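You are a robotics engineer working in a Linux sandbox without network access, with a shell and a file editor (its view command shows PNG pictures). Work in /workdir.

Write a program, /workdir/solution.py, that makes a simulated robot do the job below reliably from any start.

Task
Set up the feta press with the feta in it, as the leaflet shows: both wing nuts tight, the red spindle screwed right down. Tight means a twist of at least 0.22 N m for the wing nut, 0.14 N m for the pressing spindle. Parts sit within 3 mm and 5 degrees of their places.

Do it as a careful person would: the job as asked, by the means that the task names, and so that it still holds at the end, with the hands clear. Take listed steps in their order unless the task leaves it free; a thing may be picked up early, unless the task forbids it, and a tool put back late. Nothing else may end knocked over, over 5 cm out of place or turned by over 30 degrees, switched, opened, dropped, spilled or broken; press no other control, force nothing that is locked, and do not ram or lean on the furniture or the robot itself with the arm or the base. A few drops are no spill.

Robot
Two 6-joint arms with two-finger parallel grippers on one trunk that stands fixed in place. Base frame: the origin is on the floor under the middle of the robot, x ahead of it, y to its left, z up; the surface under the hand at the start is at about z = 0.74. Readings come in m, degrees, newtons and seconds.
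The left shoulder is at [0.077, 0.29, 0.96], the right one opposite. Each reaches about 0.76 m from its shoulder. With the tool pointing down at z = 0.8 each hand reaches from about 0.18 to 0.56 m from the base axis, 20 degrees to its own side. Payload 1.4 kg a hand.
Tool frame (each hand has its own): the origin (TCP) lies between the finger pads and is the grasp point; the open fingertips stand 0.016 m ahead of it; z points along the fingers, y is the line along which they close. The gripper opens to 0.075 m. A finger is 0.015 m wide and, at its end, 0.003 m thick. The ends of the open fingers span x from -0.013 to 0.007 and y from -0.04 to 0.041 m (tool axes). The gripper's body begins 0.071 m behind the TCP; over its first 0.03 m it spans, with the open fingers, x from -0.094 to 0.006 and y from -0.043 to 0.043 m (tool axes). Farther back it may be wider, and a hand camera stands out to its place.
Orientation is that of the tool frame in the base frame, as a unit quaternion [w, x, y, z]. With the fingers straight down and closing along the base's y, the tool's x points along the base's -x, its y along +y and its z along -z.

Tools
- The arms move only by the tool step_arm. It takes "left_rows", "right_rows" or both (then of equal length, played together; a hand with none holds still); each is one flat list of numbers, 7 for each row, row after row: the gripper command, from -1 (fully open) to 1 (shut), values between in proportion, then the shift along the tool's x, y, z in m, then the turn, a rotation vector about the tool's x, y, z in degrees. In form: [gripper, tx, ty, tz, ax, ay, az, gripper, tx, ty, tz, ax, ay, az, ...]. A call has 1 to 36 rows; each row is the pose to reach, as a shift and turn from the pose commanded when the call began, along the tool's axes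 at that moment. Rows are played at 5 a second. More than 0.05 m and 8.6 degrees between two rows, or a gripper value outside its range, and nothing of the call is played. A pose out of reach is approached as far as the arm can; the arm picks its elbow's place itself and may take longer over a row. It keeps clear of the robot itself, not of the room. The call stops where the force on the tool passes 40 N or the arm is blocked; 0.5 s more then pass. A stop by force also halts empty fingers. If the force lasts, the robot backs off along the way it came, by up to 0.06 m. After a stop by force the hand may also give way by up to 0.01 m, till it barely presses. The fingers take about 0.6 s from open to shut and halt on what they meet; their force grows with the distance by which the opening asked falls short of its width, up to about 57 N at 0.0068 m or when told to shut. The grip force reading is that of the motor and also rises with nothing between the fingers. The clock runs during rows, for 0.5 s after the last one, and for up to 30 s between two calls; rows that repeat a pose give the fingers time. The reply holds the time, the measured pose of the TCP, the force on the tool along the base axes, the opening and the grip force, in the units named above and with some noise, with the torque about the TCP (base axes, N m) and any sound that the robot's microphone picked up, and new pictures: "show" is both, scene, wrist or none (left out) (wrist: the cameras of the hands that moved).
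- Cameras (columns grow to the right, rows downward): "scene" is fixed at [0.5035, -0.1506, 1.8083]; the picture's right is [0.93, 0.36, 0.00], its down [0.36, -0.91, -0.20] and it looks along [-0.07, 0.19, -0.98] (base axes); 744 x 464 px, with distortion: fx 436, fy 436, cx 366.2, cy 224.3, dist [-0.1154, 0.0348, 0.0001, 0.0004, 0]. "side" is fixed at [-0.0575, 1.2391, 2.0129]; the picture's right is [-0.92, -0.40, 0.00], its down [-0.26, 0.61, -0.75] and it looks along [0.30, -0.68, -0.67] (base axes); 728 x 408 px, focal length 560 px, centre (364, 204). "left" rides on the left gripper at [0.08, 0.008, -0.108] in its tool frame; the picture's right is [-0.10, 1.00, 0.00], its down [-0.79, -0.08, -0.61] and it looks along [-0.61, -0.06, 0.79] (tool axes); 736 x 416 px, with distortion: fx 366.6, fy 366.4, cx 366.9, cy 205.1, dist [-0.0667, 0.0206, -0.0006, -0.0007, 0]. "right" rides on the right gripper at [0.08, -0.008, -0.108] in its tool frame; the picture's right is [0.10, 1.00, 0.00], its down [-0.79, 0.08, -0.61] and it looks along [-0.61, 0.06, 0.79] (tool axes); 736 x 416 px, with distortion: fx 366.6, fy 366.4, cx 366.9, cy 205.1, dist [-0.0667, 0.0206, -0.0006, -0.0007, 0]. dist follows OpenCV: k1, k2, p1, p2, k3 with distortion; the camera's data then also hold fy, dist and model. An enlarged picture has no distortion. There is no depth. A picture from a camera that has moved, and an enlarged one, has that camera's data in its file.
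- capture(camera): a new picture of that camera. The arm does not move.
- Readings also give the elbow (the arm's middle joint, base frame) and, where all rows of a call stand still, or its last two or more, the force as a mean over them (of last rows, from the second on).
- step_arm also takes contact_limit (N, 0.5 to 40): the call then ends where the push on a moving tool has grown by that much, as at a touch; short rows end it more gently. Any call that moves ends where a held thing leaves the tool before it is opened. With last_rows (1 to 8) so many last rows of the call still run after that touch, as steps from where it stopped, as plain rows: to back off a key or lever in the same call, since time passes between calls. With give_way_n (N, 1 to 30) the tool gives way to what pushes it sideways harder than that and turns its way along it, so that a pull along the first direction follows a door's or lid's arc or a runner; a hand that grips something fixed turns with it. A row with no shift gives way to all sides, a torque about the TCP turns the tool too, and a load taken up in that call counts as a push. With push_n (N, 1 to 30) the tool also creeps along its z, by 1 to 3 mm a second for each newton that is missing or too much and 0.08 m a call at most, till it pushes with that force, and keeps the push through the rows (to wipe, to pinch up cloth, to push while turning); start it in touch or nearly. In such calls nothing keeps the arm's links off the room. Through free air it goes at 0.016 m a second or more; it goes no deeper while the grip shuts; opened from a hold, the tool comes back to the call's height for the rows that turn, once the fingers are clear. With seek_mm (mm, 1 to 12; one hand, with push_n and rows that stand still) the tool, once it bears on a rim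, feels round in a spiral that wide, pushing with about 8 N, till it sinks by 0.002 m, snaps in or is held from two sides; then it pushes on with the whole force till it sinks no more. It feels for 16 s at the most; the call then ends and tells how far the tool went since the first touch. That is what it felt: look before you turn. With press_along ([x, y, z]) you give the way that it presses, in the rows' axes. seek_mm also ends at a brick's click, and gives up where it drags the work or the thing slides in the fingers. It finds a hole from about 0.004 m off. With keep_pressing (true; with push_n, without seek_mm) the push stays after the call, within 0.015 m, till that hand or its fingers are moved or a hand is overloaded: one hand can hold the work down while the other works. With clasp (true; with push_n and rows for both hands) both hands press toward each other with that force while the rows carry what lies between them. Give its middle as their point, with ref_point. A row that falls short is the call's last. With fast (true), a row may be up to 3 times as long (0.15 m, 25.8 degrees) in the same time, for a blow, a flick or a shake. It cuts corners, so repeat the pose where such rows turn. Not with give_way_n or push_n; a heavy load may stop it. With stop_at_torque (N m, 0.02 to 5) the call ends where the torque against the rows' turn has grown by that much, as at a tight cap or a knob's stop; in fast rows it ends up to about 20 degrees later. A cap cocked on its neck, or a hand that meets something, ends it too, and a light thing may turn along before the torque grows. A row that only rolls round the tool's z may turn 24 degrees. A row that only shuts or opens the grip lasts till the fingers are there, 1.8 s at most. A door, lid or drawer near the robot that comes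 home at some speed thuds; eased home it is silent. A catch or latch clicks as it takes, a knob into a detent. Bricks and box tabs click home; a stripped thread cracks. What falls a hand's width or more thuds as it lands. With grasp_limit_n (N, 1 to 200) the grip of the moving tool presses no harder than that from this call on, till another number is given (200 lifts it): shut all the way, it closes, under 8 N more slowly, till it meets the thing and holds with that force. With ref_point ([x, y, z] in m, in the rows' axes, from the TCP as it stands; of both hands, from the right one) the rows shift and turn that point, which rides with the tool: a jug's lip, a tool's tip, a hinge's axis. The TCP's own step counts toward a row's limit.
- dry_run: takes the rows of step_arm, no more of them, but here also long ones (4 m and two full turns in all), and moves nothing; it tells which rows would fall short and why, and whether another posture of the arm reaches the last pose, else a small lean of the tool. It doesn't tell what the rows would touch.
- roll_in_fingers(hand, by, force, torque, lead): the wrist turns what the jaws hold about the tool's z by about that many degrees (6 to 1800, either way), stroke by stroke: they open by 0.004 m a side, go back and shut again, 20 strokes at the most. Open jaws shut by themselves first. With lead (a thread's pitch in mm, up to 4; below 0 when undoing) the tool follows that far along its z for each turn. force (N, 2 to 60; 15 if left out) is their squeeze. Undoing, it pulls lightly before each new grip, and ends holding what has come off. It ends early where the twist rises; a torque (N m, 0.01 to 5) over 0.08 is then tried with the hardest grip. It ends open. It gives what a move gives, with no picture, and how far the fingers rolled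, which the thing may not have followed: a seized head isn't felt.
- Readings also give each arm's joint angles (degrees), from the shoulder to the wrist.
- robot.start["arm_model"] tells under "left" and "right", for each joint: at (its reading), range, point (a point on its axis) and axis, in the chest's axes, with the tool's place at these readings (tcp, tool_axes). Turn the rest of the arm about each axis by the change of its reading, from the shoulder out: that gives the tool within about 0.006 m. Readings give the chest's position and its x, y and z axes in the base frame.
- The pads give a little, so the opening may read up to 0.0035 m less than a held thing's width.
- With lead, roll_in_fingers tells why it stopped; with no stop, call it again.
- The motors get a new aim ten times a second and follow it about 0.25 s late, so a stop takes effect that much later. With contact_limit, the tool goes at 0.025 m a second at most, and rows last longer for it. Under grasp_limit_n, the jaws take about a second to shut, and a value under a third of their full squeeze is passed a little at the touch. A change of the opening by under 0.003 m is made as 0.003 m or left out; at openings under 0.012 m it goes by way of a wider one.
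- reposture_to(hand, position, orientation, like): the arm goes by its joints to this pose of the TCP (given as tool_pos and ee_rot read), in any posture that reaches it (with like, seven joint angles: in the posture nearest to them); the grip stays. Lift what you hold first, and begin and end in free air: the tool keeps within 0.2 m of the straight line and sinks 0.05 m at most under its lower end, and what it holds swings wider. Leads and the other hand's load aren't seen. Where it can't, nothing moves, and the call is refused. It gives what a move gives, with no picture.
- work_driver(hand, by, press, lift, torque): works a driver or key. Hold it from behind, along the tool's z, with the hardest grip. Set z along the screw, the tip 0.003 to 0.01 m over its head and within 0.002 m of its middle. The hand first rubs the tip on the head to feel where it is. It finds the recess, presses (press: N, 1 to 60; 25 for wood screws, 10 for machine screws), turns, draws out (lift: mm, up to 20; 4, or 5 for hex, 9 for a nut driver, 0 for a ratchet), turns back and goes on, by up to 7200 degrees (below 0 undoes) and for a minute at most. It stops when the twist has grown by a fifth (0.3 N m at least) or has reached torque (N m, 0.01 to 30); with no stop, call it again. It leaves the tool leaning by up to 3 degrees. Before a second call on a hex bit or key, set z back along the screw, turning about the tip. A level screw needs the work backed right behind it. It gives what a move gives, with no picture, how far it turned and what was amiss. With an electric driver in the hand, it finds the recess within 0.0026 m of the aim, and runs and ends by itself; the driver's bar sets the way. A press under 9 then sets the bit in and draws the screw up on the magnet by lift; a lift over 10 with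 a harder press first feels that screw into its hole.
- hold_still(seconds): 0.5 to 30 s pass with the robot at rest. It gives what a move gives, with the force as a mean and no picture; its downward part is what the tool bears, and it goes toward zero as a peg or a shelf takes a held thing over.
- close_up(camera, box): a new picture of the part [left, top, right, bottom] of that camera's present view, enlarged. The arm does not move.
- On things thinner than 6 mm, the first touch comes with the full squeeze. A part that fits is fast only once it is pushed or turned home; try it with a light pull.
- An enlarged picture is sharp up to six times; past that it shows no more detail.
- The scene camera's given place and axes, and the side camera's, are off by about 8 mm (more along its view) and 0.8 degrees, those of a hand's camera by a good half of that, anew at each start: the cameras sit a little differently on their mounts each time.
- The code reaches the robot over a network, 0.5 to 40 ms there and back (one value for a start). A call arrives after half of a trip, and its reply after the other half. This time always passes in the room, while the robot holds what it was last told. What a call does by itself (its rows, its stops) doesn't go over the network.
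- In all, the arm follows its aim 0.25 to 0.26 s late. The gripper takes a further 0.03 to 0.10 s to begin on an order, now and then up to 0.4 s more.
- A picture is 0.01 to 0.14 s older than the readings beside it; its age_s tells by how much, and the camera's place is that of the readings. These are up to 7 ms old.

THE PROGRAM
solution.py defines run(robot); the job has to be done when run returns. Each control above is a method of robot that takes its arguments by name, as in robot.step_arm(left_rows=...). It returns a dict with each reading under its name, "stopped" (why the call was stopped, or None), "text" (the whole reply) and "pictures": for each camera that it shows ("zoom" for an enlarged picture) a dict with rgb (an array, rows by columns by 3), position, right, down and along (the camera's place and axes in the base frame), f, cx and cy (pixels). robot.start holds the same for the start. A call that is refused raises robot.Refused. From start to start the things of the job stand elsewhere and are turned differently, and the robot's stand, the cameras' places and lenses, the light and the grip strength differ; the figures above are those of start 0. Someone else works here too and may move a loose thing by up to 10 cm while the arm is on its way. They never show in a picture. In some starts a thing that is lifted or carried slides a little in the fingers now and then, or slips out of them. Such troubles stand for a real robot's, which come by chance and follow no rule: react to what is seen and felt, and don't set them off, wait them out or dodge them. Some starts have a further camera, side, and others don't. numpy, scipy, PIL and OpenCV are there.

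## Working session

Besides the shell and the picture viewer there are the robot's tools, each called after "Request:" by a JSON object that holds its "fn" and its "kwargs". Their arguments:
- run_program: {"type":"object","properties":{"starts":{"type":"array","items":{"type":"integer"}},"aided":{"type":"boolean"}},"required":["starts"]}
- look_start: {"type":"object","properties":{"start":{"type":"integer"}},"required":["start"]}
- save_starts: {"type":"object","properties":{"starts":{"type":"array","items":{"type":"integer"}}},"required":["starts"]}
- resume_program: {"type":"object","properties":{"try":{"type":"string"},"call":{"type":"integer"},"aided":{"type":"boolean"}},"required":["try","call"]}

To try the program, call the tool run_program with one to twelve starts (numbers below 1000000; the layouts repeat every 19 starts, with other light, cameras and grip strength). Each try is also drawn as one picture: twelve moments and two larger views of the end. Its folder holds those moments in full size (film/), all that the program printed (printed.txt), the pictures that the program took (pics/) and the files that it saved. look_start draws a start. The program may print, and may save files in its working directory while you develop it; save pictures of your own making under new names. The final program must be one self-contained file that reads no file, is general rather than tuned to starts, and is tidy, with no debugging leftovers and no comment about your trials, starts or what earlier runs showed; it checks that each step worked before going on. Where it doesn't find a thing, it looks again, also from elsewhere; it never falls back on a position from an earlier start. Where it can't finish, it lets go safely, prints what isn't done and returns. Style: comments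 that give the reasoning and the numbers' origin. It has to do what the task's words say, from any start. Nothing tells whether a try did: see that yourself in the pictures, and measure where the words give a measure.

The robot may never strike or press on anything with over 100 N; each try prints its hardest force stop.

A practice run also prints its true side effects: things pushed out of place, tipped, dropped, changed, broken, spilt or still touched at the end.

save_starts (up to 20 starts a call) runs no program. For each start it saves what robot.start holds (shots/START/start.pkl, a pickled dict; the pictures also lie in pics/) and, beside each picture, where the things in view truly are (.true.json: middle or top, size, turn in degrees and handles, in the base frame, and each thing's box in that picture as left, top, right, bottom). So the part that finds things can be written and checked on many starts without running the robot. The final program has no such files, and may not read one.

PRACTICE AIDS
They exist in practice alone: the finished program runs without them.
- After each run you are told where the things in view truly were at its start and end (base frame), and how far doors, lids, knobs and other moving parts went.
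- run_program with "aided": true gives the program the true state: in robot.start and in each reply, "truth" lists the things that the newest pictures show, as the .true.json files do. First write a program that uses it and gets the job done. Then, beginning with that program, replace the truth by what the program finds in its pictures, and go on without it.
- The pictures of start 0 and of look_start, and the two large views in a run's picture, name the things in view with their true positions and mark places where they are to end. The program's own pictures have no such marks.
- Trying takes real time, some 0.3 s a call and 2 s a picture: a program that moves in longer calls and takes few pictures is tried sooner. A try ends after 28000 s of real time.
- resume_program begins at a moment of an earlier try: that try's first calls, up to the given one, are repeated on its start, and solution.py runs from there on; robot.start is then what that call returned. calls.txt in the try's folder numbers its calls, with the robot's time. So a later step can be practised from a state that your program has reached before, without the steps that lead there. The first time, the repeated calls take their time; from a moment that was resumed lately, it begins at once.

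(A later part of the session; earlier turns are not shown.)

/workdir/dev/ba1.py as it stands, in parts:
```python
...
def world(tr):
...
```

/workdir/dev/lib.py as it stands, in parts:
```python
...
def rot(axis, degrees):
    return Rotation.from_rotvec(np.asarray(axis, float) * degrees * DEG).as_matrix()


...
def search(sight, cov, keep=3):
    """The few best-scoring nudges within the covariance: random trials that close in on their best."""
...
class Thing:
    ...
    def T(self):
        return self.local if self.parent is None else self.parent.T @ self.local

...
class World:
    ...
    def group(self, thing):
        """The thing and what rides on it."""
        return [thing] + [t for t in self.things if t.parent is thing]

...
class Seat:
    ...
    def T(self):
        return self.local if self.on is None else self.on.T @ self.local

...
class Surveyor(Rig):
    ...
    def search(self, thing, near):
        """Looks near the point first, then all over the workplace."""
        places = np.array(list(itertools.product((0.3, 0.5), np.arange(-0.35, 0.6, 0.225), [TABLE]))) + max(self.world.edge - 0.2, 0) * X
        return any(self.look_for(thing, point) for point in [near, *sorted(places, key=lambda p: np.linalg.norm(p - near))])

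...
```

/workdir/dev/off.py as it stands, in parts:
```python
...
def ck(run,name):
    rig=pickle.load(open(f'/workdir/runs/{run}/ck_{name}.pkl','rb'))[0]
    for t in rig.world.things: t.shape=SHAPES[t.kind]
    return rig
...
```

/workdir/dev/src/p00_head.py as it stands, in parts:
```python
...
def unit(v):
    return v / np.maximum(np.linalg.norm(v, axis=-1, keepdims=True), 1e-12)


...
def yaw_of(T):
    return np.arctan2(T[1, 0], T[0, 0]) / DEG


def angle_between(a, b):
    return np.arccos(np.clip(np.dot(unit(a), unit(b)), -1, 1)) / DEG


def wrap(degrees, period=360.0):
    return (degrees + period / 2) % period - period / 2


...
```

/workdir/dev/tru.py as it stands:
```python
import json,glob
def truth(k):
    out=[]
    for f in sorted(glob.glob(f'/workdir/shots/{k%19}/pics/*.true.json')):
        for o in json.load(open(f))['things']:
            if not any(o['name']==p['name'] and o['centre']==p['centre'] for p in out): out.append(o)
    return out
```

```bash
cd /workdir; for a in "100 372 384" "105 386 393" "95 438 449" "95 649 656" "95 686 693"; do set -- $a; echo "== $1"; dev/lg 038_start$1 $2 $3 150 | grep "step\|hold\|heard\|>> \(hover\|set_down\|release\|shed\)\| aim\|taken"; done; for r in 100 105 95 94 96; do echo $r; grep "see nut scene" runs/038_start$r/log.txt | wc -l; done
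```

```text
== 100
 372 512.1 step l 1 {'grasp_limit_n': 7} p [286.1 -225.7 772.5] q [-64 67 48 39 -21 40] w40.6 g8 F [-0.02, 0.04, 0.64] M [-0.03, 0.03, 0.01] 
 373 513.4 step l 1 {'grasp_limit_n': 60} p [286.4 -225.9 772.4] q [-64 67 48 38 -21 40] w39.8 g54 F [-0.63, 1.31, 0.85] M [0.01, 0.04, -0.01] 
 374 514.3 step l 2 p [285.5 -224.5 794.7] q [-64 66 46 42 -21 40] w39.8 g53 F [0.0, -0.5, -1.5] M [-0.03, -0.02, 0.0] 
 376 514.3 taken [0.9 -0.3 -0.9 0.4 0.3 1.3]
 376 514.3 >> hover left 
 377 525.1 step l 31 p [329.3 352. 807.2] q [-18 28 131 28 35 60] w39.6 g53 F [-1.6, 0.7, 0.3] M [-0.03, -0.02, -0.04] 
 379 525.1 aim [0.3 -0.8 28.5 -0.7 0. 0.6] stray 1.0 infingers [1. -0.4 -0.9 1. 0.6 1.3]
 379 525.1 >> set_down left 
 380 526.4 step l 2 p [328.9 352.4 783.3] q [-18 33 131 23 36 60] w39.6 g52 F [-0.4, 0.0, 0.3] M [-0.05, 0.01, 0.03] 
 381 527.3 step l 2 {'contact_limit': 3} p [329. 353.3 779.7] q [-18 34 131 22 36 60] w12.6 g54 F [0.8, -0.7, 0.2] M [-0.01, 0.01, 0.04] STOP stopped 
 381 527.3 >> shed left
 382 529.8 hold l 0 {'seconds': 2} p [328.8 353.2 779.6] q [-18 34 131 22 36 60] w12.4 g55 F [-0.01, 0.09, 0.07] M [-0.01, 0.0, 0.0] 
 383 532.1 step l 8 p [291.8 319.2 836.9] q [-24 27 123 51 30 35] w12.4 g54 F [-0.38, 0.31, -0.21] M [-0.04, -0.02, -0.05] 
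 384 534.5 step l 4 {'contact_limit': 4} p [291.2 319.3 807.7] q [-24 33 124 45 30 35] w12.4 g55 F [-0.5, 0.5, 1.7] M [-0.02, 0.01, -0.02] STOP stoppe
== 105
 386 569.3 step r 1 {'grasp_limit_n': 7} p [383.6 -291.3 770.2] q [10 30 119 35 0 -97] w40.3 g8 F [0.08, 0.3, 0.52] M [0.03, -0.03, -0.01] 
 387 570.6 step r 1 {'grasp_limit_n': 60} p [383.7 -291.3 770.2] q [10 30 119 34 0 -97] w39.6 g54 F [-0.1, 0.1, 0.2] M [-0.02, 0.02, -0.02] 
 388 571.5 step r 2 p [382.5 -290.9 794.6] q [10 27 118 40 0 -97] w39.6 g55 F [-0.3, 0.9, -0.9] M [0.0, 0.0, 0.01] 
 390 571.5 taken [0.1 0.2 -2.2 0.1 -0. 0.1]
 390 571.5 >> hover right 
 391 586.7 step r 6 p [364.1 -244.6 796.8] q [18 37 102 59 3 -85] w0.0 g42 F [-0.2, -0.3, -0.6] M [-0.02, -0.01, 0.04] STOP stopped in row 3 (right ha
 391 586.7 >> shed right
 392 589.2 hold l 0 {'seconds': 2} p [116.1 534.8 1000.6] q [81 6 94 80 0 1] w24.0 g0 F [-0.09, 0.11, -0.02] M [0.01, -0.01, -0.02] 
 393 590.4 step r 1 p [364.2 -244.4 797.] q [18 37 102 59 3 -85] w74.8 g0 F [0.24, 0.07, -0.03] M [0.03, -0.01, -0.02] 
== 95
 438 625.7 step r 1 {'grasp_limit_n': 7} p [408.5 -304.4 771.9] q [-20 57 88 60 34 52] w40.5 g7 F [0.49, -0.51, 0.66] M [-0.01, 0.02, 0.04] 
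 439 626.5 step r 1 {'grasp_limit_n': 60} p [407.4 -303.6 771.8] q [-20 57 89 59 34 52] w39.8 g52 F [1.38, -0.55, 0.86] M [-0.02, 0.04, 0.0] 
 440 627.4 step r 2 p [408.4 -304.5 796.8] q [-20 53 89 62 34 53] w39.8 g53 F [0.2, -0.9, -0.3] M [0.01, -0.05, 0.0] 
 442 627.4 taken [-1.9 -0.2 1.2 0.5 -1.3 -1.5]
 442 627.4 >> hover right 
 443 638.4 step r 33 p [379.1 -42.4 794.5] q [36 33 109 16 10 -20] w39.4 g52 F [-0.7, -0.5, -1.0] M [0.01, 0.0, -0.01] 
 445 638.4 aim [-4.1 -1.4 24.5 0.3 0.9 0.4] stray 4.5 infingers [-2. -0.1 1.5 0.1 -1.7 -1.5]
 445 638.4 >> set_down right 
 446 639.7 step r 2 p [384.3 -41.7 773.7] q [36 36 109 12 9 -20] w39.4 g53 F [-0.9, -1.7, -0.4] M [-0.01, 0.01, -0.01] 
 447 640.6 step r 2 {'contact_limit': 3} p [385. -40.4 770.5] q [36 37 109 11 9 -20] w14.6 g57 F [0.3, -0.3, 1.7] M [-0.01, -0.02, 0.0] STOP stopped i
 447 640.6 >> shed right
 448 643.2 hold l 0 {'seconds': 2} p [110.4 538.7 1004.1] q [81 5 93 80 0 1] w23.1 g0 F [-0.05, 0.06, 0.08] M [-0.01, 0.04, 0.0] 
 449 645.5 step r 8 p [447.1 21.1 830.3] q [38 46 76 34 5 -12] w14.6 g57 F [-0.97, -0.69, -0.13] M [0.01, -0.05, -0.01] 
== 95
 649 986.1 step r 1 {'grasp_limit_n': 7} p [449.5 -285.7 771.] q [-17 52 97 41 38 76] w40.5 g10 F [-0.14, 0.19, 0.18] M [0.0, -0.01, -0.02] 
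 650 987.4 step r 1 {'grasp_limit_n': 60} p [449.5 -285.8 771.] q [-17 52 96 42 38 76] w39.8 g54 F [-0.22, 0.17, 0.12] M [-0.02, -0.01, 0.04] 
 651 988.3 step r 2 p [449.4 -285.7 794.8] q [-17 49 97 45 38 76] w39.8 g54 F [0.9, -0.9, -0.3] M [0.02, -0.03, 0.0] 
 653 988.3 taken [-1.2 -0. -0.1 0.2 -0.3 -0.1]
 653 988.3 >> hover right 
 654 993.3 step r 36 p [452. -272.6 807.8] q [-15 47 96 45 37 71] w0.0 g40 F [1.8, 0.6, -0.6] M [0.03, 0.0, -0.02] STOP stopped in row 3 (right hand):
 654 993.3 >> shed right
 655 995.8 hold l 0 {'seconds': 2} p [109.3 536.9 1004.8] q [81 5 94 81 0 0] w59.8 g0 F [-0.15, 0.14, -0.03] M [0.04, -0.03, 0.03] 
 656 997.0 step r 1 p [451.7 -272.5 807.4] q [-15 47 96 45 37 71] w75.1 g0 F [0.01, -0.29, 0.12] M [0.0, 0.0, 0.01] 
== 95
 686 1030.3 step r 1 {'grasp_limit_n': 7} p [472.7 -243.9 771.5] q [19 54 79 54 -15 -75] w40.5 g7 F [-0.2, -0.17, 0.48] M [0.02, -0.01, 0.01] 
 687 1031.5 step r 1 {'grasp_limit_n': 60} p [472.7 -243.9 771.4] q [19 54 79 54 -15 -75] w39.4 g52 F [-0.13, -0.06, 0.96] M [-0.01, -0.04, 0.02] 
 688 1032.5 step r 2 p [472.7 -244.2 796.] q [19 51 78 58 -15 -75] w39.4 g53 F [1.8, 1.4, -0.6] M [0.01, 0.01, 0.0] 
 690 1032.5 taken [-0.2 0.1 -0.5 -0.2 -0.1 0.5]
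 690 1032.5 >> hover right 
 691 1036.7 step r 18 p [472.5 -244.1 799.1] q [19 50 80 56 -15 -74] w0.0 g40 F [2.6, 0.8, -0.7] M [0.0, 0.02, 0.03] STOP stopped in row 1 (right hand
 691 1036.7 >> shed right
 692 1039.2 hold l 0 {'seconds': 2} p [109.2 537.3 1004.9] q [81 5 93 81 0 0] w59.8 g0 F [0.06, -0.1, 0.04] M [-0.04, 0.02, -0.01] 
 693 1040.4 step r 1 p [472.7 -243.9 799.1] q [19 50 80 57 -15 -74] w75.1 g0 F [0.04, -0.07, 0.26] M [0.02, 0.0, -0.01] 
100
4
105
5
95
5
94
4
96
2
```

```bash
cd /workdir/dev; export PYTHONPATH=.:$PYTHONPATH; cat > /tmp/fb.py <<'E'
from off import *
from tru import truth
import re,os
rows=[]
for r in sorted(glob.glob('/workdir/runs/03[578]_*')):
    run=os.path.basename(r); k=int(run.split('start')[1])
    if not os.path.exists(r+'/ck_plate.pkl'): continue
    R=ck(run,'plate'); b=R.world.base; y0=[o for o in truth(k%19) if o['name']=='press base'][0]['yaw']
    yaw=yaw_of(b.T); yaw+=180*(abs(wrap(yaw-y0))>90)
    kind=''; res=None
    for l in open(r+'/log.txt'):
        m=re.search(r'>> stack (\w+)',l)
        if m: kind=m.group(1)
        if kind!='feta': continue
        if ' aim ' in l: aim=np.array(re.search(r'aim +\[([^]]*)\]',l).group(1).split(),float)
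        m=re.search(r'step (\w) ',l)
        if m: hand=m.group(1)
        if 'TRU' in l:
            d={a:np.array([float(x),float(y),0]) for a,x,y in re.findall(r'(\w+)\[([-\d.]+), ([-\d.]+)',l)}
            if 'fet' in d and 'mou' in d: res=aim,rot(Z,yaw)@(d['fet']-d['mou']),rot(Z,yaw)@d['mou'],hand
    if res:
        aim,fm,mo,hand=res; T=R.world.arms['left' if hand=='l' else 'right'].T
        ey=unit(T[:3,1]*[1,1,0]); ex=unit(T[:3,0]*[1,1,0]); A=np.array([ex,ey]); a=A@np.r_[aim[:2],0]
        print(run[4:],hand,'lean %2.0f'%angle_between(T[:3,2],-Z),'h %.0f'%aim[2],'aim',a.round(1),'true f-m',(A@fm).round(1),'diff',(A@fm-a).round(1),'mould',(A@mo).round(1),'|f| %.1f'%np.linalg.norm(fm+mo)); rows.append(np.r_[a,A@fm,A@mo])
rows=np.array(rows); print(rows.mean(0),rows.std(0),np.corrcoef(rows.T).round(2)[:2])
E
python3 /tmp/fb.py
```

```text
start57 r lean 31 h 62 aim [ 0.1 -0.2] true f-m [-0.2  2. ] diff [-0.3  2.2] mould [ 0.1 -1. ] |f| 1.0
start58 r lean 31 h 62 aim [-0.  -0.5] true f-m [ 0.5 -1.3] diff [ 0.5 -0.8] mould [0. 0.] |f| 1.4
start60 l lean 15 h 62 aim [ 0.4 -0.5] true f-m [ 0.  -1.4] diff [-0.4 -0.9] mould [0.7 0.7] |f| 1.0
start63 l lean  1 h 62 aim [0.2 0.4] true f-m [0. 0.] diff [-0.2 -0.4] mould [-1. -1.] |f| 1.4
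start67 r lean 14 h 62 aim [-0.3 -0.1] true f-m [ 2.2 -1.9] diff [ 2.5 -1.8] mould [0.9 1.1] |f| 3.2
start71 l lean  1 h 62 aim [-0.4 -0.3] true f-m [ 1.1 -0.9] diff [ 1.5 -0.5] mould [ 0.3 -3. ] |f| 4.1
start73 l lean 14 h 62 aim [-0.7  0.4] true f-m [ 1. -1.] diff [ 1.7 -1.4] mould [0. 0.] |f| 1.4
start74 r lean  3 h 63 aim [0.4 0.3] true f-m [-0.8 -1.2] diff [-1.2 -1.5] mould [0. 0.] |f| 1.4
start78 r lean 14 h 31 aim [-0.5  0.1] true f-m [1.  0.4] diff [1.5 0.3] mould [0.9 0.3] |f| 2.0
start80 l lean  2 h 29 aim [1.1 0. ] true f-m [0. 0.] diff [-1.1 -0. ] mould [0. 0.] |f| 0.0
start83 l lean 15 h 36 aim [ 0.3 -0.5] true f-m [ 2.1 -1.9] diff [ 1.7 -1.4] mould [0. 0.] |f| 2.8
start84 l lean 34 h 35 aim [-3.1 -1. ] true f-m [-1.8 -0.9] diff [1.3 0.1] mould [1.8 0.9] |f| 0.0
start85 l lean  1 h 35 aim [-1.1  1. ] true f-m [0. 0.] diff [ 1.1 -1. ] mould [0. 0.] |f| 0.0
start87 r lean 41 h 34 aim [-1.6 -2.7] true f-m [-1.2 -1.8] diff [0.4 0.9] mould [2.2 0.1] |f| 2.0
start89 l lean 31 h 36 aim [-0.8  0.9] true f-m [-0.2  1. ] diff [0.6 0.1] mould [0. 0.] |f| 1.0
start90 l lean  2 h 36 aim [ 0.4 -0.2] true f-m [1. 0.] diff [0.6 0.2] mould [0. 0.] |f| 1.0
start92 l lean  3 h 26 aim [-1.7 -0. ] true f-m [ 1.  -0.1] diff [ 2.7 -0.1] mould [-1.   0.1] |f| 0.0
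start100 r lean 14 h 34 aim [-1.1 -0.5] true f-m [-1.  -0.3] diff [0.1 0.2] mould [0. 0.] |f| 1.0
start101 l lean 26 h 34 aim [-2.   1.5] true f-m [-1.  1.] diff [ 1.  -0.5] mould [ 1. -0.] |f| 1.0
start105 r lean 14 h 33 aim [-1.4 -1.4] true f-m [-0.9 -1.1] diff [0.6 0.3] mould [0. 0.] |f| 1.4
start107 r lean 16 h 37 aim [-2.4  2.6] true f-m [-1.8  1.3] diff [ 0.6 -1.3] mould [-0.9  1.1] |f| 3.6
start110 l lean 18 h 34 aim [0.3 1. ] true f-m [2.5 1.4] diff [2.2 0.4] mould [-0.3 -1. ] |f| 2.2
start93 r lean 35 h 36 aim [-2.2  1.4] true f-m [-2.   1.2] diff [ 0.2 -0.2] mould [1.1 0.9] |f| 2.3
start94 r lean  2 h 33 aim [-0.4 -1.5] true f-m [ 0.9 -1.1] diff [1.3 0.4] mould [-1.   0.1] |f| 1.0
start95 l lean  1 h 30 aim [0.6 1.3] true f-m [2.3 1.6] diff [1.7 0.3] mould [ 1.  -0.2] |f| 3.6
start96 r lean 31 h 35 aim [-2.7 -0.1] true f-m [-1.4  0.1] diff [1.3 0.2] mould [-0.8 -0.6] |f| 2.3
start98 l lean 13 h 33 aim [-0.5  0.4] true f-m [1.1 1.7] diff [1.6 1.3] mould [-1.4 -0.3] |f| 1.4
[-0.7   0.06  0.16 -0.12  0.13 -0.07] [1.1  1.04 1.29 1.17 0.85 0.79] [[ 1.   -0.04  0.67 -0.06 -0.16 -0.3 ]
 [-0.04  1.    0.01  0.68 -0.26  0.08]]
```

```bash
cd /workdir; dev/lg 038_start93 120 200 150 | grep " aim\|see tray\|>> \(line\|insert\)\|contact_limit" | sed 's/ q \[[^]]*\]//; s/ M \[.*STOP/ STOP/; s/ M \[.*//; s/infingers/inf/' | cut -c1-130 | head -70
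```

```text
 120 188.1 see tray left f366 True [0.62 0.33 n206] d [0.1 -0.2 -0.1 -0. -0.2 -0.8]
 120 188.1 aim [1.7 -0.2 12.8 -0.9 -0.8 0.5] stray 2.2 inf [-1.2 0.4 -2.1 -0.2 -0.7 -0.3]
 122 189.7 see tray left f366 True [0.63 0.24 n172] d [0.3 0.4 -0.1 0.2 -0. 0.5]
 122 189.7 aim [0.2 0.6 25.4 -1. -0.5 0.3] stray 1.2 inf [-1.2 0.3 -2.1 -0.2 -0.9 -0.4]
 122 189.7 >> line_up left 
 127 194.0 see tray left f366 True [0.59 0.20 n183] d [0.3 0.3 -0. 0.1 -0. 0.2]
 127 194.0 aim [-0.2 0.6 20.5 0.3 0.2 0.] stray 0.7 inf [-1.2 0.3 -2.1 -0.2 -0.9 -0.3]
 128 195.9 step l 2 {'contact_limit': 4} p [458.2 70.3 809.8] w27.2 g56 F [-0.4, -0.3, 2.4] STOP stopped
 129 195.9 see tray left f366 True [0.56 0.93 n151] d [-0.5 -6.4 -0.1 -0. -0. -0.2]
 129 195.9 aim [1.8 0.3 13.3 0.1 0. 0.1] stray 2.0 inf [-1.3 0.5 -2.5 -0.2 -0.9 -0.2]
 131 197.5 see tray left f366 False [0.45 0.78 n137] d [0. -0. -0. 0. 0. 0.]
 131 197.5 aim [1.3 0.3 24.2 0.2 0.3 0.2] stray 1.7 inf [-1.3 0.3 -2.5 -0.2 -1. -0.2]
 131 197.5 >> line_up left 
 136 201.8 see tray left f366 True [0.54 0.80 n127] d [-1.4 0.1 -0.2 -0. -0.1 -0.5]
 136 201.8 aim [0.8 1.7 19.6 0.3 0.1 0.3] stray 2.1 inf [-1.1 0.5 -2.6 -0.3 -1. -0.2]
 141 206.1 see tray left f366 False [0.46 0.81 n142] d [-0. -0. -0. 0. -0. 0.]
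 141 206.1 aim [1.8 -0.6 22.4 0. 0. -0.1] stray 2.0 inf [-1.1 0.3 -2.6 -0.1 -0.9 -0.2]
 142 208.0 step l 2 {'contact_limit': 4} p [458.2 69.7 809.5] w27.2 g56 F [-0.6, 0.4, 1.9] STOP stopped 
 143 208.0 see tray left f366 True [0.63 0.92 n139] d [1. -1. -0.1 0. 0. 0.6]
 143 208.0 aim [1.5 -0.1 13.8 -0.4 -0.1 -0.3] stray 1.8 inf [-1.3 0.4 -3.1 -0.3 -1.4 -0.2]
 145 209.5 see tray left f366 True [0.51 0.67 n145] d [-0.6 -1. 0.3 -0. -0. -0.]
 145 209.5 aim [2.2 -0.2 25.7 -0.4 -0.1 -0.1] stray 2.3 inf [-1.4 0.3 -3. -0.3 -1.6 -0.2]
 145 209.5 >> line_up left 
 150 214.0 see tray left f366 True [0.70 0.64 n114] d [-0. -0.5 0.4 -0. 0. -0.]
 150 214.0 aim [-0.3 1.6 21.8 -0.2 -0. -0.] stray 1.7 inf [-1.4 0.3 -2.9 -0.3 -1.7 -0.2]
 151 215.9 step l 2 {'contact_limit': 4} p [456.5 73. 810.] w27.2 g56 F [-1.0, 1.8, -0.7] STOP stopped in 
 152 215.9 see tray left f366 True [0.76 1.00 n100] d [0.3 -1.1 -0.1 0. -0.1 0.1]
 152 215.9 aim [-0.5 2.6 13.4 0.2 0. 0.2] stray 2.9 inf [-1.2 0.5 -3.1 -0.3 -1.8 -0.5]
 154 217.5 see tray left f366 True [0.66 0.76 n103] d [-0.2 0.6 0.2 -0. 0. -0.]
 154 217.5 aim [-0.2 1.9 24.4 0.3 0. 0.1] stray 2.0 inf [-1.4 0.3 -2.9 -0.4 -1.8 -0.4]
 154 217.5 >> line_up left 
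 159 221.8 see tray left f366 True [0.63 0.61 n128] d [-0.1 0.2 0.1 -0. 0. -0.]
 159 221.8 aim [-0.6 0.2 22.2 -0.1 -0.4 0.] stray 0.8 inf [-1.5 0.3 -2.8 -0.5 -1.8 -0.3]
 164 226.2 see tray left f366 True [0.67 0.54 n139] d [0.2 0.1 0.3 -0. -0. 0.]
 164 226.2 aim [-2.6 0.9 20.5 0. 0.1 0.2] stray 3.0 inf [-1.5 0.4 -2.8 -0.5 -1.8 -0.3]
 169 230.5 see tray left f366 True [0.55 0.67 n139] d [-0.2 0.2 0.1 -0. 0. -0.1]
 169 230.5 aim [-0.2 -0.6 23. -0. -0.2 -0.] stray 0.6 inf [-1.6 0.3 -2.8 -0.5 -1.8 -0.4]
 172 232.9 see tray left f366 True [0.59 0.63 n154] d [0.1 0.1 0.1 -0. -0. 0.1]
 172 232.9 aim [-1.6 -0.6 22.3 -0. -0. 0.] stray 1.8 inf [-1.5 0.5 -2.8 -0.6 -1.7 -0.4]
 173 234.9 step l 2 {'contact_limit': 4} p [453.9 70.7 809.5] w27.2 g56 F [0.1, -0.2, -1.5] STOP stopped i
 174 234.9 see tray left f366 True [0.65 1.00 n129] d [-0. -0.6 0. -0. 0. -0.]
 174 234.9 aim [-2.8 0.8 12.8 -0.1 0.3 0.] stray 2.9 inf [-1.6 0.4 -3.1 -0.6 -2. -0.4]
 176 236.6 see tray left f366 True [0.66 0.28 n132] d [0.2 -0.9 0.2 -0. 0. 0.1]
 176 236.6 aim [-2.6 1.1 25.7 -0.1 0.4 0.1] stray 2.9 inf [-1.6 0.4 -3.1 -0.5 -2. -0.4]
 176 236.6 >> line_up left 
 181 240.9 see tray left f366 True [0.54 0.20 n148] d [-0.1 -0.2 0.2 -0. -0. 0.]
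 181 240.9 aim [-0.6 -2.6 21.4 -0. 0. 0.] stray 2.7 inf [-1.6 0.3 -3.1 -0.4 -2. -0.4]
 186 245.3 see tray left f366 True [0.67 0.24 n114] d [0.2 -0.4 0.1 -0. 0. 0.1]
 186 245.3 aim [-0.7 -0.4 20.6 0.1 0.1 -0.1] stray 1.0 inf [-1.5 0.5 -3.2 -0.5 -1.9 -0.5]
 191 249.7 see tray left f366 True [0.52 0.28 n130] d [-0.1 -0. 0.2 -0. -0. -0.]
 191 249.7 aim [1. -2.5 22.6 0. 0. 0.] stray 2.8 inf [-1.6 0.3 -3.1 -0.4 -1.9 -0.4]
 192 251.9 step l 2 {'contact_limit': 4} p [456.6 68.5 805.3] w27.2 g56 F [-0.4, 0.3, -1.3] STOP stopped in 
 193 252.9 step l 2 {'contact_limit': 8} p [457.4 68. 803.6] w27.2 g56 F [1.1, 0.5, 1.3]
 194 252.9 see tray left f366 True [0.60 0.63 n194] d [1.4 1.9 -0.2 -0. 0.1 1.4]
 194 252.9 aim [0.4 -2.7 10. -2.3 -0. -0.2] stray 3.0 inf [-2.5 0.3 -5.9 -0.6 -4.2 -0.3]
 196 254.5 see tray left f366 True [0.53 0.65 n145] d [-1. -0.2 0.2 -0.1 -0. -0.8]
 196 254.5 aim [1. -2.5 24. -2.5 0.2 0.2] stray 2.9 inf [-2.5 0.2 -6.2 -0.6 -4.6 -0.2]
 198 257.1 see tray left f366 True [0.64 0.90 n260] d [-0.8 0.6 1.1 -0.1 0.1 -0.3]
 198 257.1 aim [-1.9 -2.7 117.5 -2.5 -3. -0.2] stray 3.9 inf [-2.7 0.1 -6. -0.6 -4.4 -0.2]
 198 257.1 >> insert left 
 198 257.1 >> line_up left 
```

```bash
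cd /workdir; ls; wc -l dev/src/*.py; cat dev/ed.py; cat dev/mk.sh; cat solution.py
```

```text
dev
pics
runs
shots
solution.py
start0
    79 dev/src/p00_head.py
   133 dev/src/p10_shape.py
    97 dev/src/p20_parts.py
   248 dev/src/p30_picture.py
   289 dev/src/p40_world.py
   115 dev/src/p50_survey.py
   255 dev/src/p60_plan.py
   388 dev/src/p70_rig.py
   281 dev/src/p80_handle.py
   112 dev/src/p82_drag.py
   139 dev/src/p85_screw.py
   165 dev/src/p90_job.py
  2301 total
def sub(f,a,b,c=1):
    import glob
    f=glob.glob('/workdir/dev/src/'+f+'*')[0]
    s=open(f).read(); assert a in s,(f,a); open(f,'w').write(s.replace(a,b,c))
def swap(f,a,b,new):
    """replaces from the start of a up to the start of b (None: the end)"""
    import glob
    f=glob.glob('/workdir/dev/src/'+f+'*')[0]
    s=open(f).read(); i=s.index(a); j=len(s) if b is None else s.index(b,i+1); open(f,'w').write(s[:i]+new+s[j:])
#!/bin/bash
# concatenates the pieces into dev/lib.py
cd /workdir/dev && cat src/p*.py > lib.tmp && mv lib.tmp lib.py
import sys; sys.path.insert(0,'/workdir/dev')
import dv
def run(robot): dv.main(robot)
```

```bash
cd /workdir; cat dev/src/p70*.py
```

```text
# --------------------------------------------------------------------------------------
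# Moving and looking
# --------------------------------------------------------------------------------------
class Trouble(Exception):
    """A step didn't work out as planned; it is worth another try."""


class Lost(Trouble):
    """A thing isn't where it was believed to be."""

    def __init__(self, thing, why="isn't where it was"):
        super().__init__(f"the {thing.kind} {why}")
        self.thing = thing


class Blocked(Trouble):
    """The arm has met something where there should be nothing."""


STRIDE, SWING = 0.04, 7.5 * DEG  # the most for one row: a little under what step_arm allows
SHORT = "a row fell short"  # which ends a call without counting as a stop
# Out of the scene camera's way; with a load, still over the table.
PARKED = {hand: joints(hand, pose((0.1, 0.55 * s, 1.0), rot(Z, 80 * s) @ DOWN)) for hand, s in zip(HANDS, (1, -1))}
ASIDE = {hand: joints(hand, pose((0.4, 0.42 * s, 0.95), rot(Z, 30 * s) @ DOWN)) for hand, s in zip(HANDS, (1, -1))}
LANDMARKS = ("base", "green board", "tray", "drain", "mould", "feta", "plate", "tube", "bar", "spindle")
# By how much a thing on the table may have moved: hardly, or noticeably.
STILL, NUDGED, PUSHED = spread(0, 0), spread((0.7, 0.7, 0.05), (0.03, 0.03, 0.5)), spread((10, 10, 0.5), (0.5, 0.5, 12))
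SCREWED = spread((0.3, 0.3, 2), (0.5, 0.5, 15))  # a part on its thread may not have followed the fingers


def rows_apart(A, B):
    d = gap(A, B)
    return max(np.linalg.norm(d[:3]) / STRIDE, np.linalg.norm(d[3:]) / SWING)


class Rig:
    def __init__(self, robot):
        self.robot, self.world = robot, World(robot.start)
        self.arms = list(self.world.arms.values())
        self.lenses = {hand: Picture(robot.start["pictures"][hand]) for hand in HANDS}

    def call(self, control, **arguments):
        try:
            reply = getattr(self.robot, control)(**arguments)
        except self.robot.Refused as refusal:
            raise Trouble(f"{control} was refused: {refusal}") from refusal
        for arm in self.arms:
            if arm.hand + "_tool_pos" in reply:
                arm.note(reply)
        return reply

    def play(self, arm, readings, **options):
        """Leads the tool through poses, given as they should read; tells whether it was stopped. The rows
        count from the reading, not from the last command: what the arm trails by then cancels, and a stop
        leaves nothing to track."""
        while True:
            rows, last, turn = [], arm.read, np.zeros(3)
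            while readings and len(rows) < 36 * 7:
                n = max(int(np.ceil(rows_apart(last, readings[0]) / (3 if options.get("fast") else 1) - 0.05)), 1)
                last = nudge(last, gap(last, readings[0]) / n)
                readings = readings[n == 1:]
                step = inv(arm.read) @ last
                short = rotvec(step[:3, :3]) / DEG
                turn = min(short, short - 360 * unit(short), key=lambda v: np.linalg.norm(v - turn))  # on past 180 degrees
                rows += [arm.grip, *step[:3, 3], *turn]
            arm.asked = last
            stopped = self.call("step_arm", **{arm.hand + "_rows": [float(v) for v in rows]}, **options)["stopped"]
            if arm.held and (arm.width < max(0.3 * arm.pinch, arm.pinch - 7 * MM) or "left the tool" in (stopped or "")):
                raise Lost(arm.held, "has slipped")
            if not stopped and rows_apart(arm.read, last) > 0.7:
                return SHORT
            if stopped or not readings:
                return stopped

    def move(self, arm, T, **options):
        """In a straight line to the true pose T."""
        return self.play(arm, [forward(arm.hand, arm.aim(T))[0]] * 2, **options)

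    def steer(self, arm, T, within=MM):
        """The same in free air. Friction leaves the tool off at random, by some 0.7 mm sideways and 1 mm in
        height, so it is tried again while it is off by more than within, or twice that in height."""
        for k in range(4):
            if self.move(arm, T) not in (None, SHORT) or (k and np.linalg.norm(gap(arm.T, T)[:3]) > 8 * MM):
                raise Blocked("the arm was stopped on its way")
            if np.linalg.norm(gap(arm.T, T) * [1, 1, 0.5, 0.04, 0.04, 0.04]) < within:
                break

    def feel(self, arm, T, limit):
        """To T or to a touch; tells whether it touched. Friction may feign a touch, but a true one stops a second try as well."""
        for k in range(6):
            before = arm.T
            if not self.move(arm, T, contact_limit=limit):
                return False
            if k and np.linalg.norm(gap(before, arm.T)[:3]) < 2 * MM:
                break
        return True

    def jaws(self, arm, width, **options):
        arm.grip = float(np.clip(1 - 2 * width / OPEN, -1, 1))
        self.play(arm, [arm.read], **options)

    def route(self, arm, goal):
        """Tool readings on the way to the joint readings goal: up, across by the joints, and down again, no
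        higher than it takes to keep 15 mm clear. An empty hand also keeps above the rods' height, in case
        something has been moved; a load is carried low, in case it slips."""
        def climb(q, level):
            T = forward(arm.hand, q)[0]
            ups = np.linspace(0, max(level - T[2, 3], 0), 6)[1:]
            low, high = np.minimum(LOWEST, q), np.maximum(HIGHEST, q)
            tools = [attainable(arm.hand, shifted(T, up * Z), functools.partial(joints, arm.hand)) if up else T for up in ups]
            return [q, *joints(arm.hand, np.array(tools), low[2]).clip(low, high)]

        load = apply(arm.held.local, arm.held.shape.cloud) if arm.held else np.zeros((1, 3))
        far = np.linalg.norm(forward(arm.hand, goal)[0][:3, 3] - arm.read[:3, 3]) > 0.08
        relief, bent, best = Relief(self.world), arm.bent(goal), None
        for level, draw_in in itertools.product(np.arange(0.91 if far and not arm.held else 0.79, 1.12, 0.03), (0, 25)):
            rise, fall = climb(arm.q, level), climb(goal, level)[::-1]
            halfway = ((rise[-1] + fall[0]) / 2 + draw_in * np.array([0, -1, 0.5, 0, 0, 0])).clip(LOWEST, HIGHEST)
            corners = rise + [halfway] + fall
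            path = [q for a, b in zip(corners, corners[1:]) for q in np.linspace(a, b, int(np.abs(b - a).max() / 2.5) + 2)[1:]]
            chains = [forward(arm.hand, q + bent) for q in path]
            tools = np.array([shifted(chain[0], arm.errors[12:15]) for chain in chains])
            wrists = np.array([chain[1][3:5] for chain in chains]) - 45 * MM * Z
            lack = np.max([relief.gripper_lack(tools, arm.width, level=2), relief.lack(wrists, 2),
                           relief.lack(load @ tools[:, :3, :3].transpose(0, 2, 1) + tools[:, None, :3, 3], 2)], 0)
            lengths = np.linalg.norm(np.diff(tools[:, :3, 3], axis=0), axis=1)
            sideways = np.linalg.norm(np.diff(tools[:, :2], axis=0) * [0.1, 0.1, 0.1, 1], axis=(1, 2))
            risk = float(np.maximum(lack[1:] + 6 * MM, 0) @ sideways)
            cost = lengths.sum() + 1e4 * risk
            if best is None or cost < best[0]:
                best = cost, path, (rise[-1], fall[0])
            if not risk:
                break
        _, path, corners = best
        readings, last = [], arm.read
        poses = [forward(arm.hand, q)[0] for q in path]
        for q, T, following in zip(path, poses, poses[1:] + [None]):
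            at_corner = any(np.allclose(q, corner) for corner in corners) and rows_apart(last, T) > 0.05
            if following is None or at_corner or rows_apart(last, following) > 1:
                readings += [T] * (1 + at_corner)  # the arm trails, and would cut the corner
                last = T
        return readings + [last]

    def fly(self, arm, goal):
        for _ in range(3):
            stopped = self.play(arm, self.route(arm, goal))
            if not stopped:
                break
            if stopped != SHORT:
                raise Blocked("the arm was stopped on its way")

    def park(self, arm):
        goal = (ASIDE if arm.held else PARKED)[arm.hand]
        if np.abs(arm.q - goal).max() > 10:
            self.fly(arm, goal)

    def travel(self, arm, T):
        """To the true pose T, or as near to it as the arm gets at that height. One arm works at a time."""
        self.park(self.arms[arm is self.arms[0]])
        reading = forward(arm.hand, arm.aim(attainable(arm.hand, T, arm.aims)))[0]
        self.fly(arm, joints(arm.hand, reading, LOWEST[2]).clip(LOWEST, HIGHEST))

    def measure(self, thing, picture, camera, *slacks, mover=None):
        """Fits the thing in the picture. True: seen and taken in. False: not there. None: out of sight.
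        slacks: by how much it, or the mover that it rides on, may have moved, likeliest first; a later one
        has to fit clearly better."""
        world, mover, best = self.world, mover or thing, None
        blockers, lever = world.blockers(thing, camera), about(thing.T[:3, 3] - mover.T[:3, 3])
        for k, slack in enumerate(slacks or [STILL]):
            cov = 2 * (world.doubt(thing, camera) + lever @ slack @ lever.T)  # wide, since the filter tends to be too sure
            fit = Fit(picture, camera.T, thing.shape, thing.T, cov, blockers)
            if not fit.in_view:
                return None
            merit = fit.support + 0.4 * fit.tint - (0.05 + 3 / len(fit.sight.edge)) * k  # few edges are easily fitted by chance
            if convincing(thing.kind, fit, 0.06 if k else -0.06, 0.35) and (best is None or merit > best[0]):
                best = merit, fit, slack
        if best is None:
            return False
        world.loosen(mover, best[2])
        world.accept(thing, camera, best[1])
        return True

    def snap(self, arm):
        return Picture(self.call("capture", camera=arm.hand)["pictures"][arm.hand])

    def enlarged(self, picture, camera, points, most=4):
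        """A close-up of the part of the picture that shows these points."""
        u = picture.project(apply(inv(camera.T), points))
        low, high = u.min(0) - 25, u.max(0) + 25
        size = picture.size * np.clip(((high - low) / picture.size).max(), 1 / most, 1)
        corner = np.clip((low + high - size) / 2, 0, picture.size - size)
        box = [int(v) for v in np.r_[corner, corner + size]]
        return Picture(self.call("close_up", camera=camera.kind, box=box)["pictures"]["zoom"])

    def share(self, thing, picture, camera):
        """How much of a thing's edges the picture should show."""
        return Sight(picture, camera.T, thing.shape, thing.T, self.world.blockers(thing, camera)).share

    def get_bearings(self, arm, picture, skip=None):
        """Measures whatever large things the picture shows and the filter isn't sure of, largest first."""
        for thing in sorted(self.world.all(*LANDMARKS), key=lambda t: LANDMARKS.index(t.kind)):
            unsure = np.trace(self.world.doubt(thing, arm.camera)[:3, :3]) > (1.5 * MM) ** 2
            if unsure and thing not in (skip, arm.held) and np.linalg.norm(thing.T[:3, 3] - arm.T[:3, 3]) < 0.4:
                if self.share(thing, picture, arm.camera) > 0.45:
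                    self.measure(thing, picture, arm.camera)

    def witnesses(self, picture, camera, skip=None):
        """The base and what is on it, each with how well the picture should show it, best first."""
        base = self.world.base
        members = [t for t in self.world.things if base in (t, t.parent) and t is not skip and t.kind not in ("nut", "feta")]
        worth = [self.share(t, picture, camera) * np.sqrt(t.shape.radius / base.shape.radius) * (0.5 if t.kind == "tray" else 1) for t in members]
        return sorted(zip(worth, members), key=lambda pair: -pair[0])

    def check_press(self, picture, camera, skip=None):
        """Measures the base and what is on it. Whatever is seen first tells whether it has moved."""
        base, witnesses = self.world.base, self.witnesses(picture, camera, skip)
        for k, (worth, thing) in enumerate(witnesses[:3]):
            if worth > 0.1 and self.measure(thing, picture, camera, NUDGED, PUSHED, mover=base):
                for worth, other in witnesses[k + 1:]:
                    if worth > 0.07:
                        self.measure(other, picture, camera)
                return
        if witnesses[0][0] > 0.2:
            raise Lost(base)

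    def lookout(self, arm, T):
        """A tool pose at the height of T and near it, from which the camera sees the press past the load."""
        now, relief, best = arm.T, Relief(self.world), (-np.inf, T)
        for aside in np.vstack([0 * Z, ring(0.06, 0, n=8), ring(0.12, 0, n=8)]):
            arm.T = attainable(arm.hand, shifted(T, aside), arm.aims)  # for a moment, to see what would hide what
            lack = max(relief.gripper_lack(arm.T[None], arm.width, level=2)[0], relief.lack(apply(arm.held.T, arm.held.shape.cloud), 2))
            if leeway(arm.aims(arm.T)) > 0 and lack < 0:
                worth = min(self.witnesses(self.lenses[arm.hand], arm.camera)[0][0], 0.35) - np.linalg.norm(aside)
                best = max(best, (worth, arm.T), key=lambda pair: pair[0])
        arm.T = now
        return best[1]

    def viewpoint(self, arm, point, distance, roll=0):
        """A tool pose from which the hand's camera sees the point beyond its fingertips, from as nearly
        above as may be, with the wrist about at the given roll."""
        mount = arm.camera.local
        seen = apply(mount, distance * unit(np.array([0, -0.2, 1])))
        turns = [rot(Z, yaw) @ DOWN @ rot(Y, lean) for yaw in range(0, 360, 15) for lean in range(-45, 46, 15)]
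        tools = np.array([pose(point - R @ seen, R) for R in turns])
        q, slant = arm.aims(tools), np.arccos(unit((tools @ mount)[:, :3, 3] - point)[:, 2]) / DEG
        cost = np.abs(q[:, 4]) / 60 + np.abs(q[:, 5] - roll) / 30 + (slant / 50) ** 2 + np.maximum(8 - leeway(q), 0)
        cost += 500 * np.maximum(Relief(self.world).gripper_lack(tools, arm.width, level=2) + 30 * MM, 0)
        return tools[cost.argmin()]


# --------------------------------------------------------------------------------------
# Surveying the table
# --------------------------------------------------------------------------------------
LYING = spread((15, 15, 0.15), (0.08, 0.08, 5))  # a thing as first found
PERCHED = spread((0, 0, 3), (8, 8, 0))  # and beyond that, one that has fallen onto the press


class Surveyor(Rig):
    def calibrate(self, arm):
        """The fingers tell how the camera is mounted; the base, seen from two sides, how the arm errs."""
        world, base = self.world, self.world.base
        fingers = Thing(world, "jaws", np.eye(4), spread(0.15, 0.2), arm)
        for roll in (-35, 35):
            self.travel(arm, self.viewpoint(arm, apply(base.T, 30 * MM * Z), 0.32, roll))
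            picture = self.snap(arm)
            fingers.shape = jaws_shape(arm.width)
            fit = Fit(picture, arm.camera.T, fingers.shape, fingers.T, world.doubt(fingers, arm.camera), [(RAIL, arm.T, MM)])
            if fit.support > 0.4:
                world.accept(fingers, arm.camera, fit)
            if not self.measure(base, picture, arm.camera):
                raise Lost(base)
            self.get_bearings(arm, picture)

    def overview(self):
        """The table as the scene camera sees it with both arms aside: whole, and three times enlarged."""
        for arm in self.arms:
            self.park(arm)
        whole = Picture(self.call("capture", camera="scene")["pictures"]["scene"])
        x0, x1, y0, y1 = WORKPLACE
        grid = np.array(list(itertools.product(np.linspace(x0, x1, 12), np.linspace(y0, y1, 24), [TABLE + 0.02])))
        u = whole.project(apply(inv(self.world.scene.T), grid))
        size = whole.size // 3
        low, high = np.clip([u.min(0), u.max(0) - size], 0, whole.size - size)
        shots = []
        for corner in itertools.product(*[np.linspace(a, b, int((b - a) / (0.92 * s)) + 2).astype(int) for a, b, s in zip(low, high, size)]):
            if ((u > corner) & (u < corner + size)).all(1).any():
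                shots.append(self.call("close_up", camera="scene", box=[int(v) for v in (*corner, *(corner + size))])["pictures"]["zoom"])
        return whole, mosaic(shots)

    def discover(self, thing, picture, camera, area=None, rests=None, on=None):
        """Puts a thing, with whatever rides on it, at the most convincing fit of its kind in the picture.
        on: what it has fallen onto, if that isn't the table."""
        world, kind, before = self.world, thing.kind, (thing.T, list(self.world.things))
        group = world.group(thing)
        world.things = others = [t for t in world.things if t not in group]
        area = area or (max(WORKPLACE[0], world.edge - 0.02), *WORKPLACE[1:])
        for fit in scan(world, picture, camera, kind, area, rests, *([Relief(world).tops, PERCHED] if on else [])):
            twin = any(np.linalg.norm(apply(t.T, t.shape.middle) - apply(fit.T, t.shape.middle)) < 15 * MM for t in world.all(kind))
            tricky = bool(on) or kind == "feta"  # the press is full of edges, and the table has the feta's colour
            if group[1:] or (convincing(kind, fit, fluke(fit) + 0.09 * tricky) and not twin):
                T, doubt = (fit.T, PERCHED) if on else world.settle(kind, level(fit.T, kind))
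                if group[1:] and T[:3, 0] @ before[0][:3, 0] < 0:  # the base looks the same from both ends
                    T = T @ pose(R=rot(Z, 180))
                world.reset(thing, T, LYING + doubt, on)
                world.things = others + group
                if self.measure(thing, picture, camera, STILL, spread(2, 6)):
                    return True
                world.things = others
        world.reset(thing, before[0], LYING)
        world.things = before[1]
        return False

    def look_for(self, thing, point):
        """Looks for a thing round a point, with the camera of the hand on that side."""
        (x, y), arm = point[:2], self.world.arms["left" if point[1] > 0 else "right"]
        if arm.held:
            return False
        self.travel(arm, self.viewpoint(arm, np.array([x, y, TABLE]), 0.36))
        picture = self.snap(arm)
        self.get_bearings(arm, picture)
        return self.discover(thing, picture, arm.camera, (x - 0.16, x + 0.16, y - 0.16, y + 0.16))

    def search(self, thing, near):
        """Looks near the point first, then all over the workplace."""
        places = np.array(list(itertools.product((0.3, 0.5), np.arange(-0.35, 0.6, 0.225), [TABLE]))) + max(self.world.edge - 0.2, 0) * X
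        return any(self.look_for(thing, point) for point in [near, *sorted(places, key=lambda p: np.linalg.norm(p - near))])

    def take_stock(self, skip=None):
        """Checks on all loose things from above, and returns that picture. What isn't there is struck off."""
        world = self.world
        _, picture = self.overview()
        if skip is not world.base and skip in world.things:
            world.things.remove(skip)
        gone = [t for t in world.all("green board", *PINCHES)
                if t.parent is None and t is not skip and self.measure(t, picture, world.scene, STILL, PUSHED) is False]
        world.things = [t for t in world.things if t not in gone or t is world.base]
        for thing in gone:
            self.discover(thing, picture, world.scene)
        return picture

    def fixture(self, kind, part):
        """Notes the peg, cradles or holder that a part hides as yet. What is learnt about its place goes for them too."""
        self.world.things.append(Thing(self.world, kind, np.eye(4), spread(0.5, 0.5), part))
        self.world.attach(self.world.things[-1], None, STILL)

    def survey(self):
        """Finds everything that the scene camera shows. Returns all parts, found or not."""
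        world = self.world
        whole, picture = self.overview()
        world.things, sought = [], []

        def find(kind, area=None, where=picture):
            sought.append(Thing(world, kind, pose((0.4, 0, TABLE)), LYING))
            return sought[-1] if self.discover(sought[-1], where, world.scene, area, RESTS[kind][:1 if kind == "tube" else 2]) else None

        world.base = find("base") or sought[0]
        if not world.things and not self.search(world.base, world.base.T[:3, 3]):
            raise Trouble("the base isn't to be found")
        x, y = world.base.T[:2, 3]
        world.edge = find_edge(whole, world.scene.T, x - 0.12) or x - 0.2
        find("leaflet", (x + 0.15, x + 0.45, y - 0.3, y + 0.3), whole)
        find("green board", (x - 0.15, x + 0.12, y - 0.5, y + 0.5))
        # The white board hardly stands out from the table, but the tubes on its pegs tell where it is:
        # these are 100 mm apart and 95 mm from its middle, on the side away from the base.
        board = Thing(world, "white board", np.eye(4), LYING)
        fits = [fit for fit in scan(world, picture, world.scene, "tube", WORKPLACE, RESTS["tube"][:1], lambda places: TABLE + BOARD)
                if convincing("tube", fit)]
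        for a, b in itertools.combinations([fit.T[:3, 3] for fit in fits], 2):
            if abs(np.linalg.norm(a - b) - 0.1) < 8 * MM:
                out = unit(np.cross(a - b, Z)) * np.sign(np.cross(a - b, Z) @ (a - world.base.T[:3, 3]))
                board.local = pose(np.r_[((a + b) / 2 - 0.095 * out)[:2], TABLE], np.c_[out, np.cross(Z, out), Z])
                world.reset(board, board.local, spread((3, 3, 0.15), (0.08, 0.08, 1.5)))
                world.things.append(board)
                self.measure(board, picture, world.scene)
                break
        else:
            find("white board", (x - 0.15, x + 0.12, y - 0.5, y + 0.5))
        for kind in ("bar", "drain", "mould", "plate", "tube", "tube", "spindle", "tray", "feta", "nut", "nut"):
            find(kind)
        for part in world.all("tube", "bar", "spindle"):
            if part.T[2, 2] > 0.9:
                self.fixture({"tube": "peg", "bar": "cradle", "spindle": "holder"}[part.kind], part)
            elif part.kind == "spindle":
                x, y = part.T[:2, 3]
                find("holder", (x - 0.12, x + 0.12, y - 0.12, y + 0.12))
        return [thing for thing in sought if thing.kind in PINCHES]
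```

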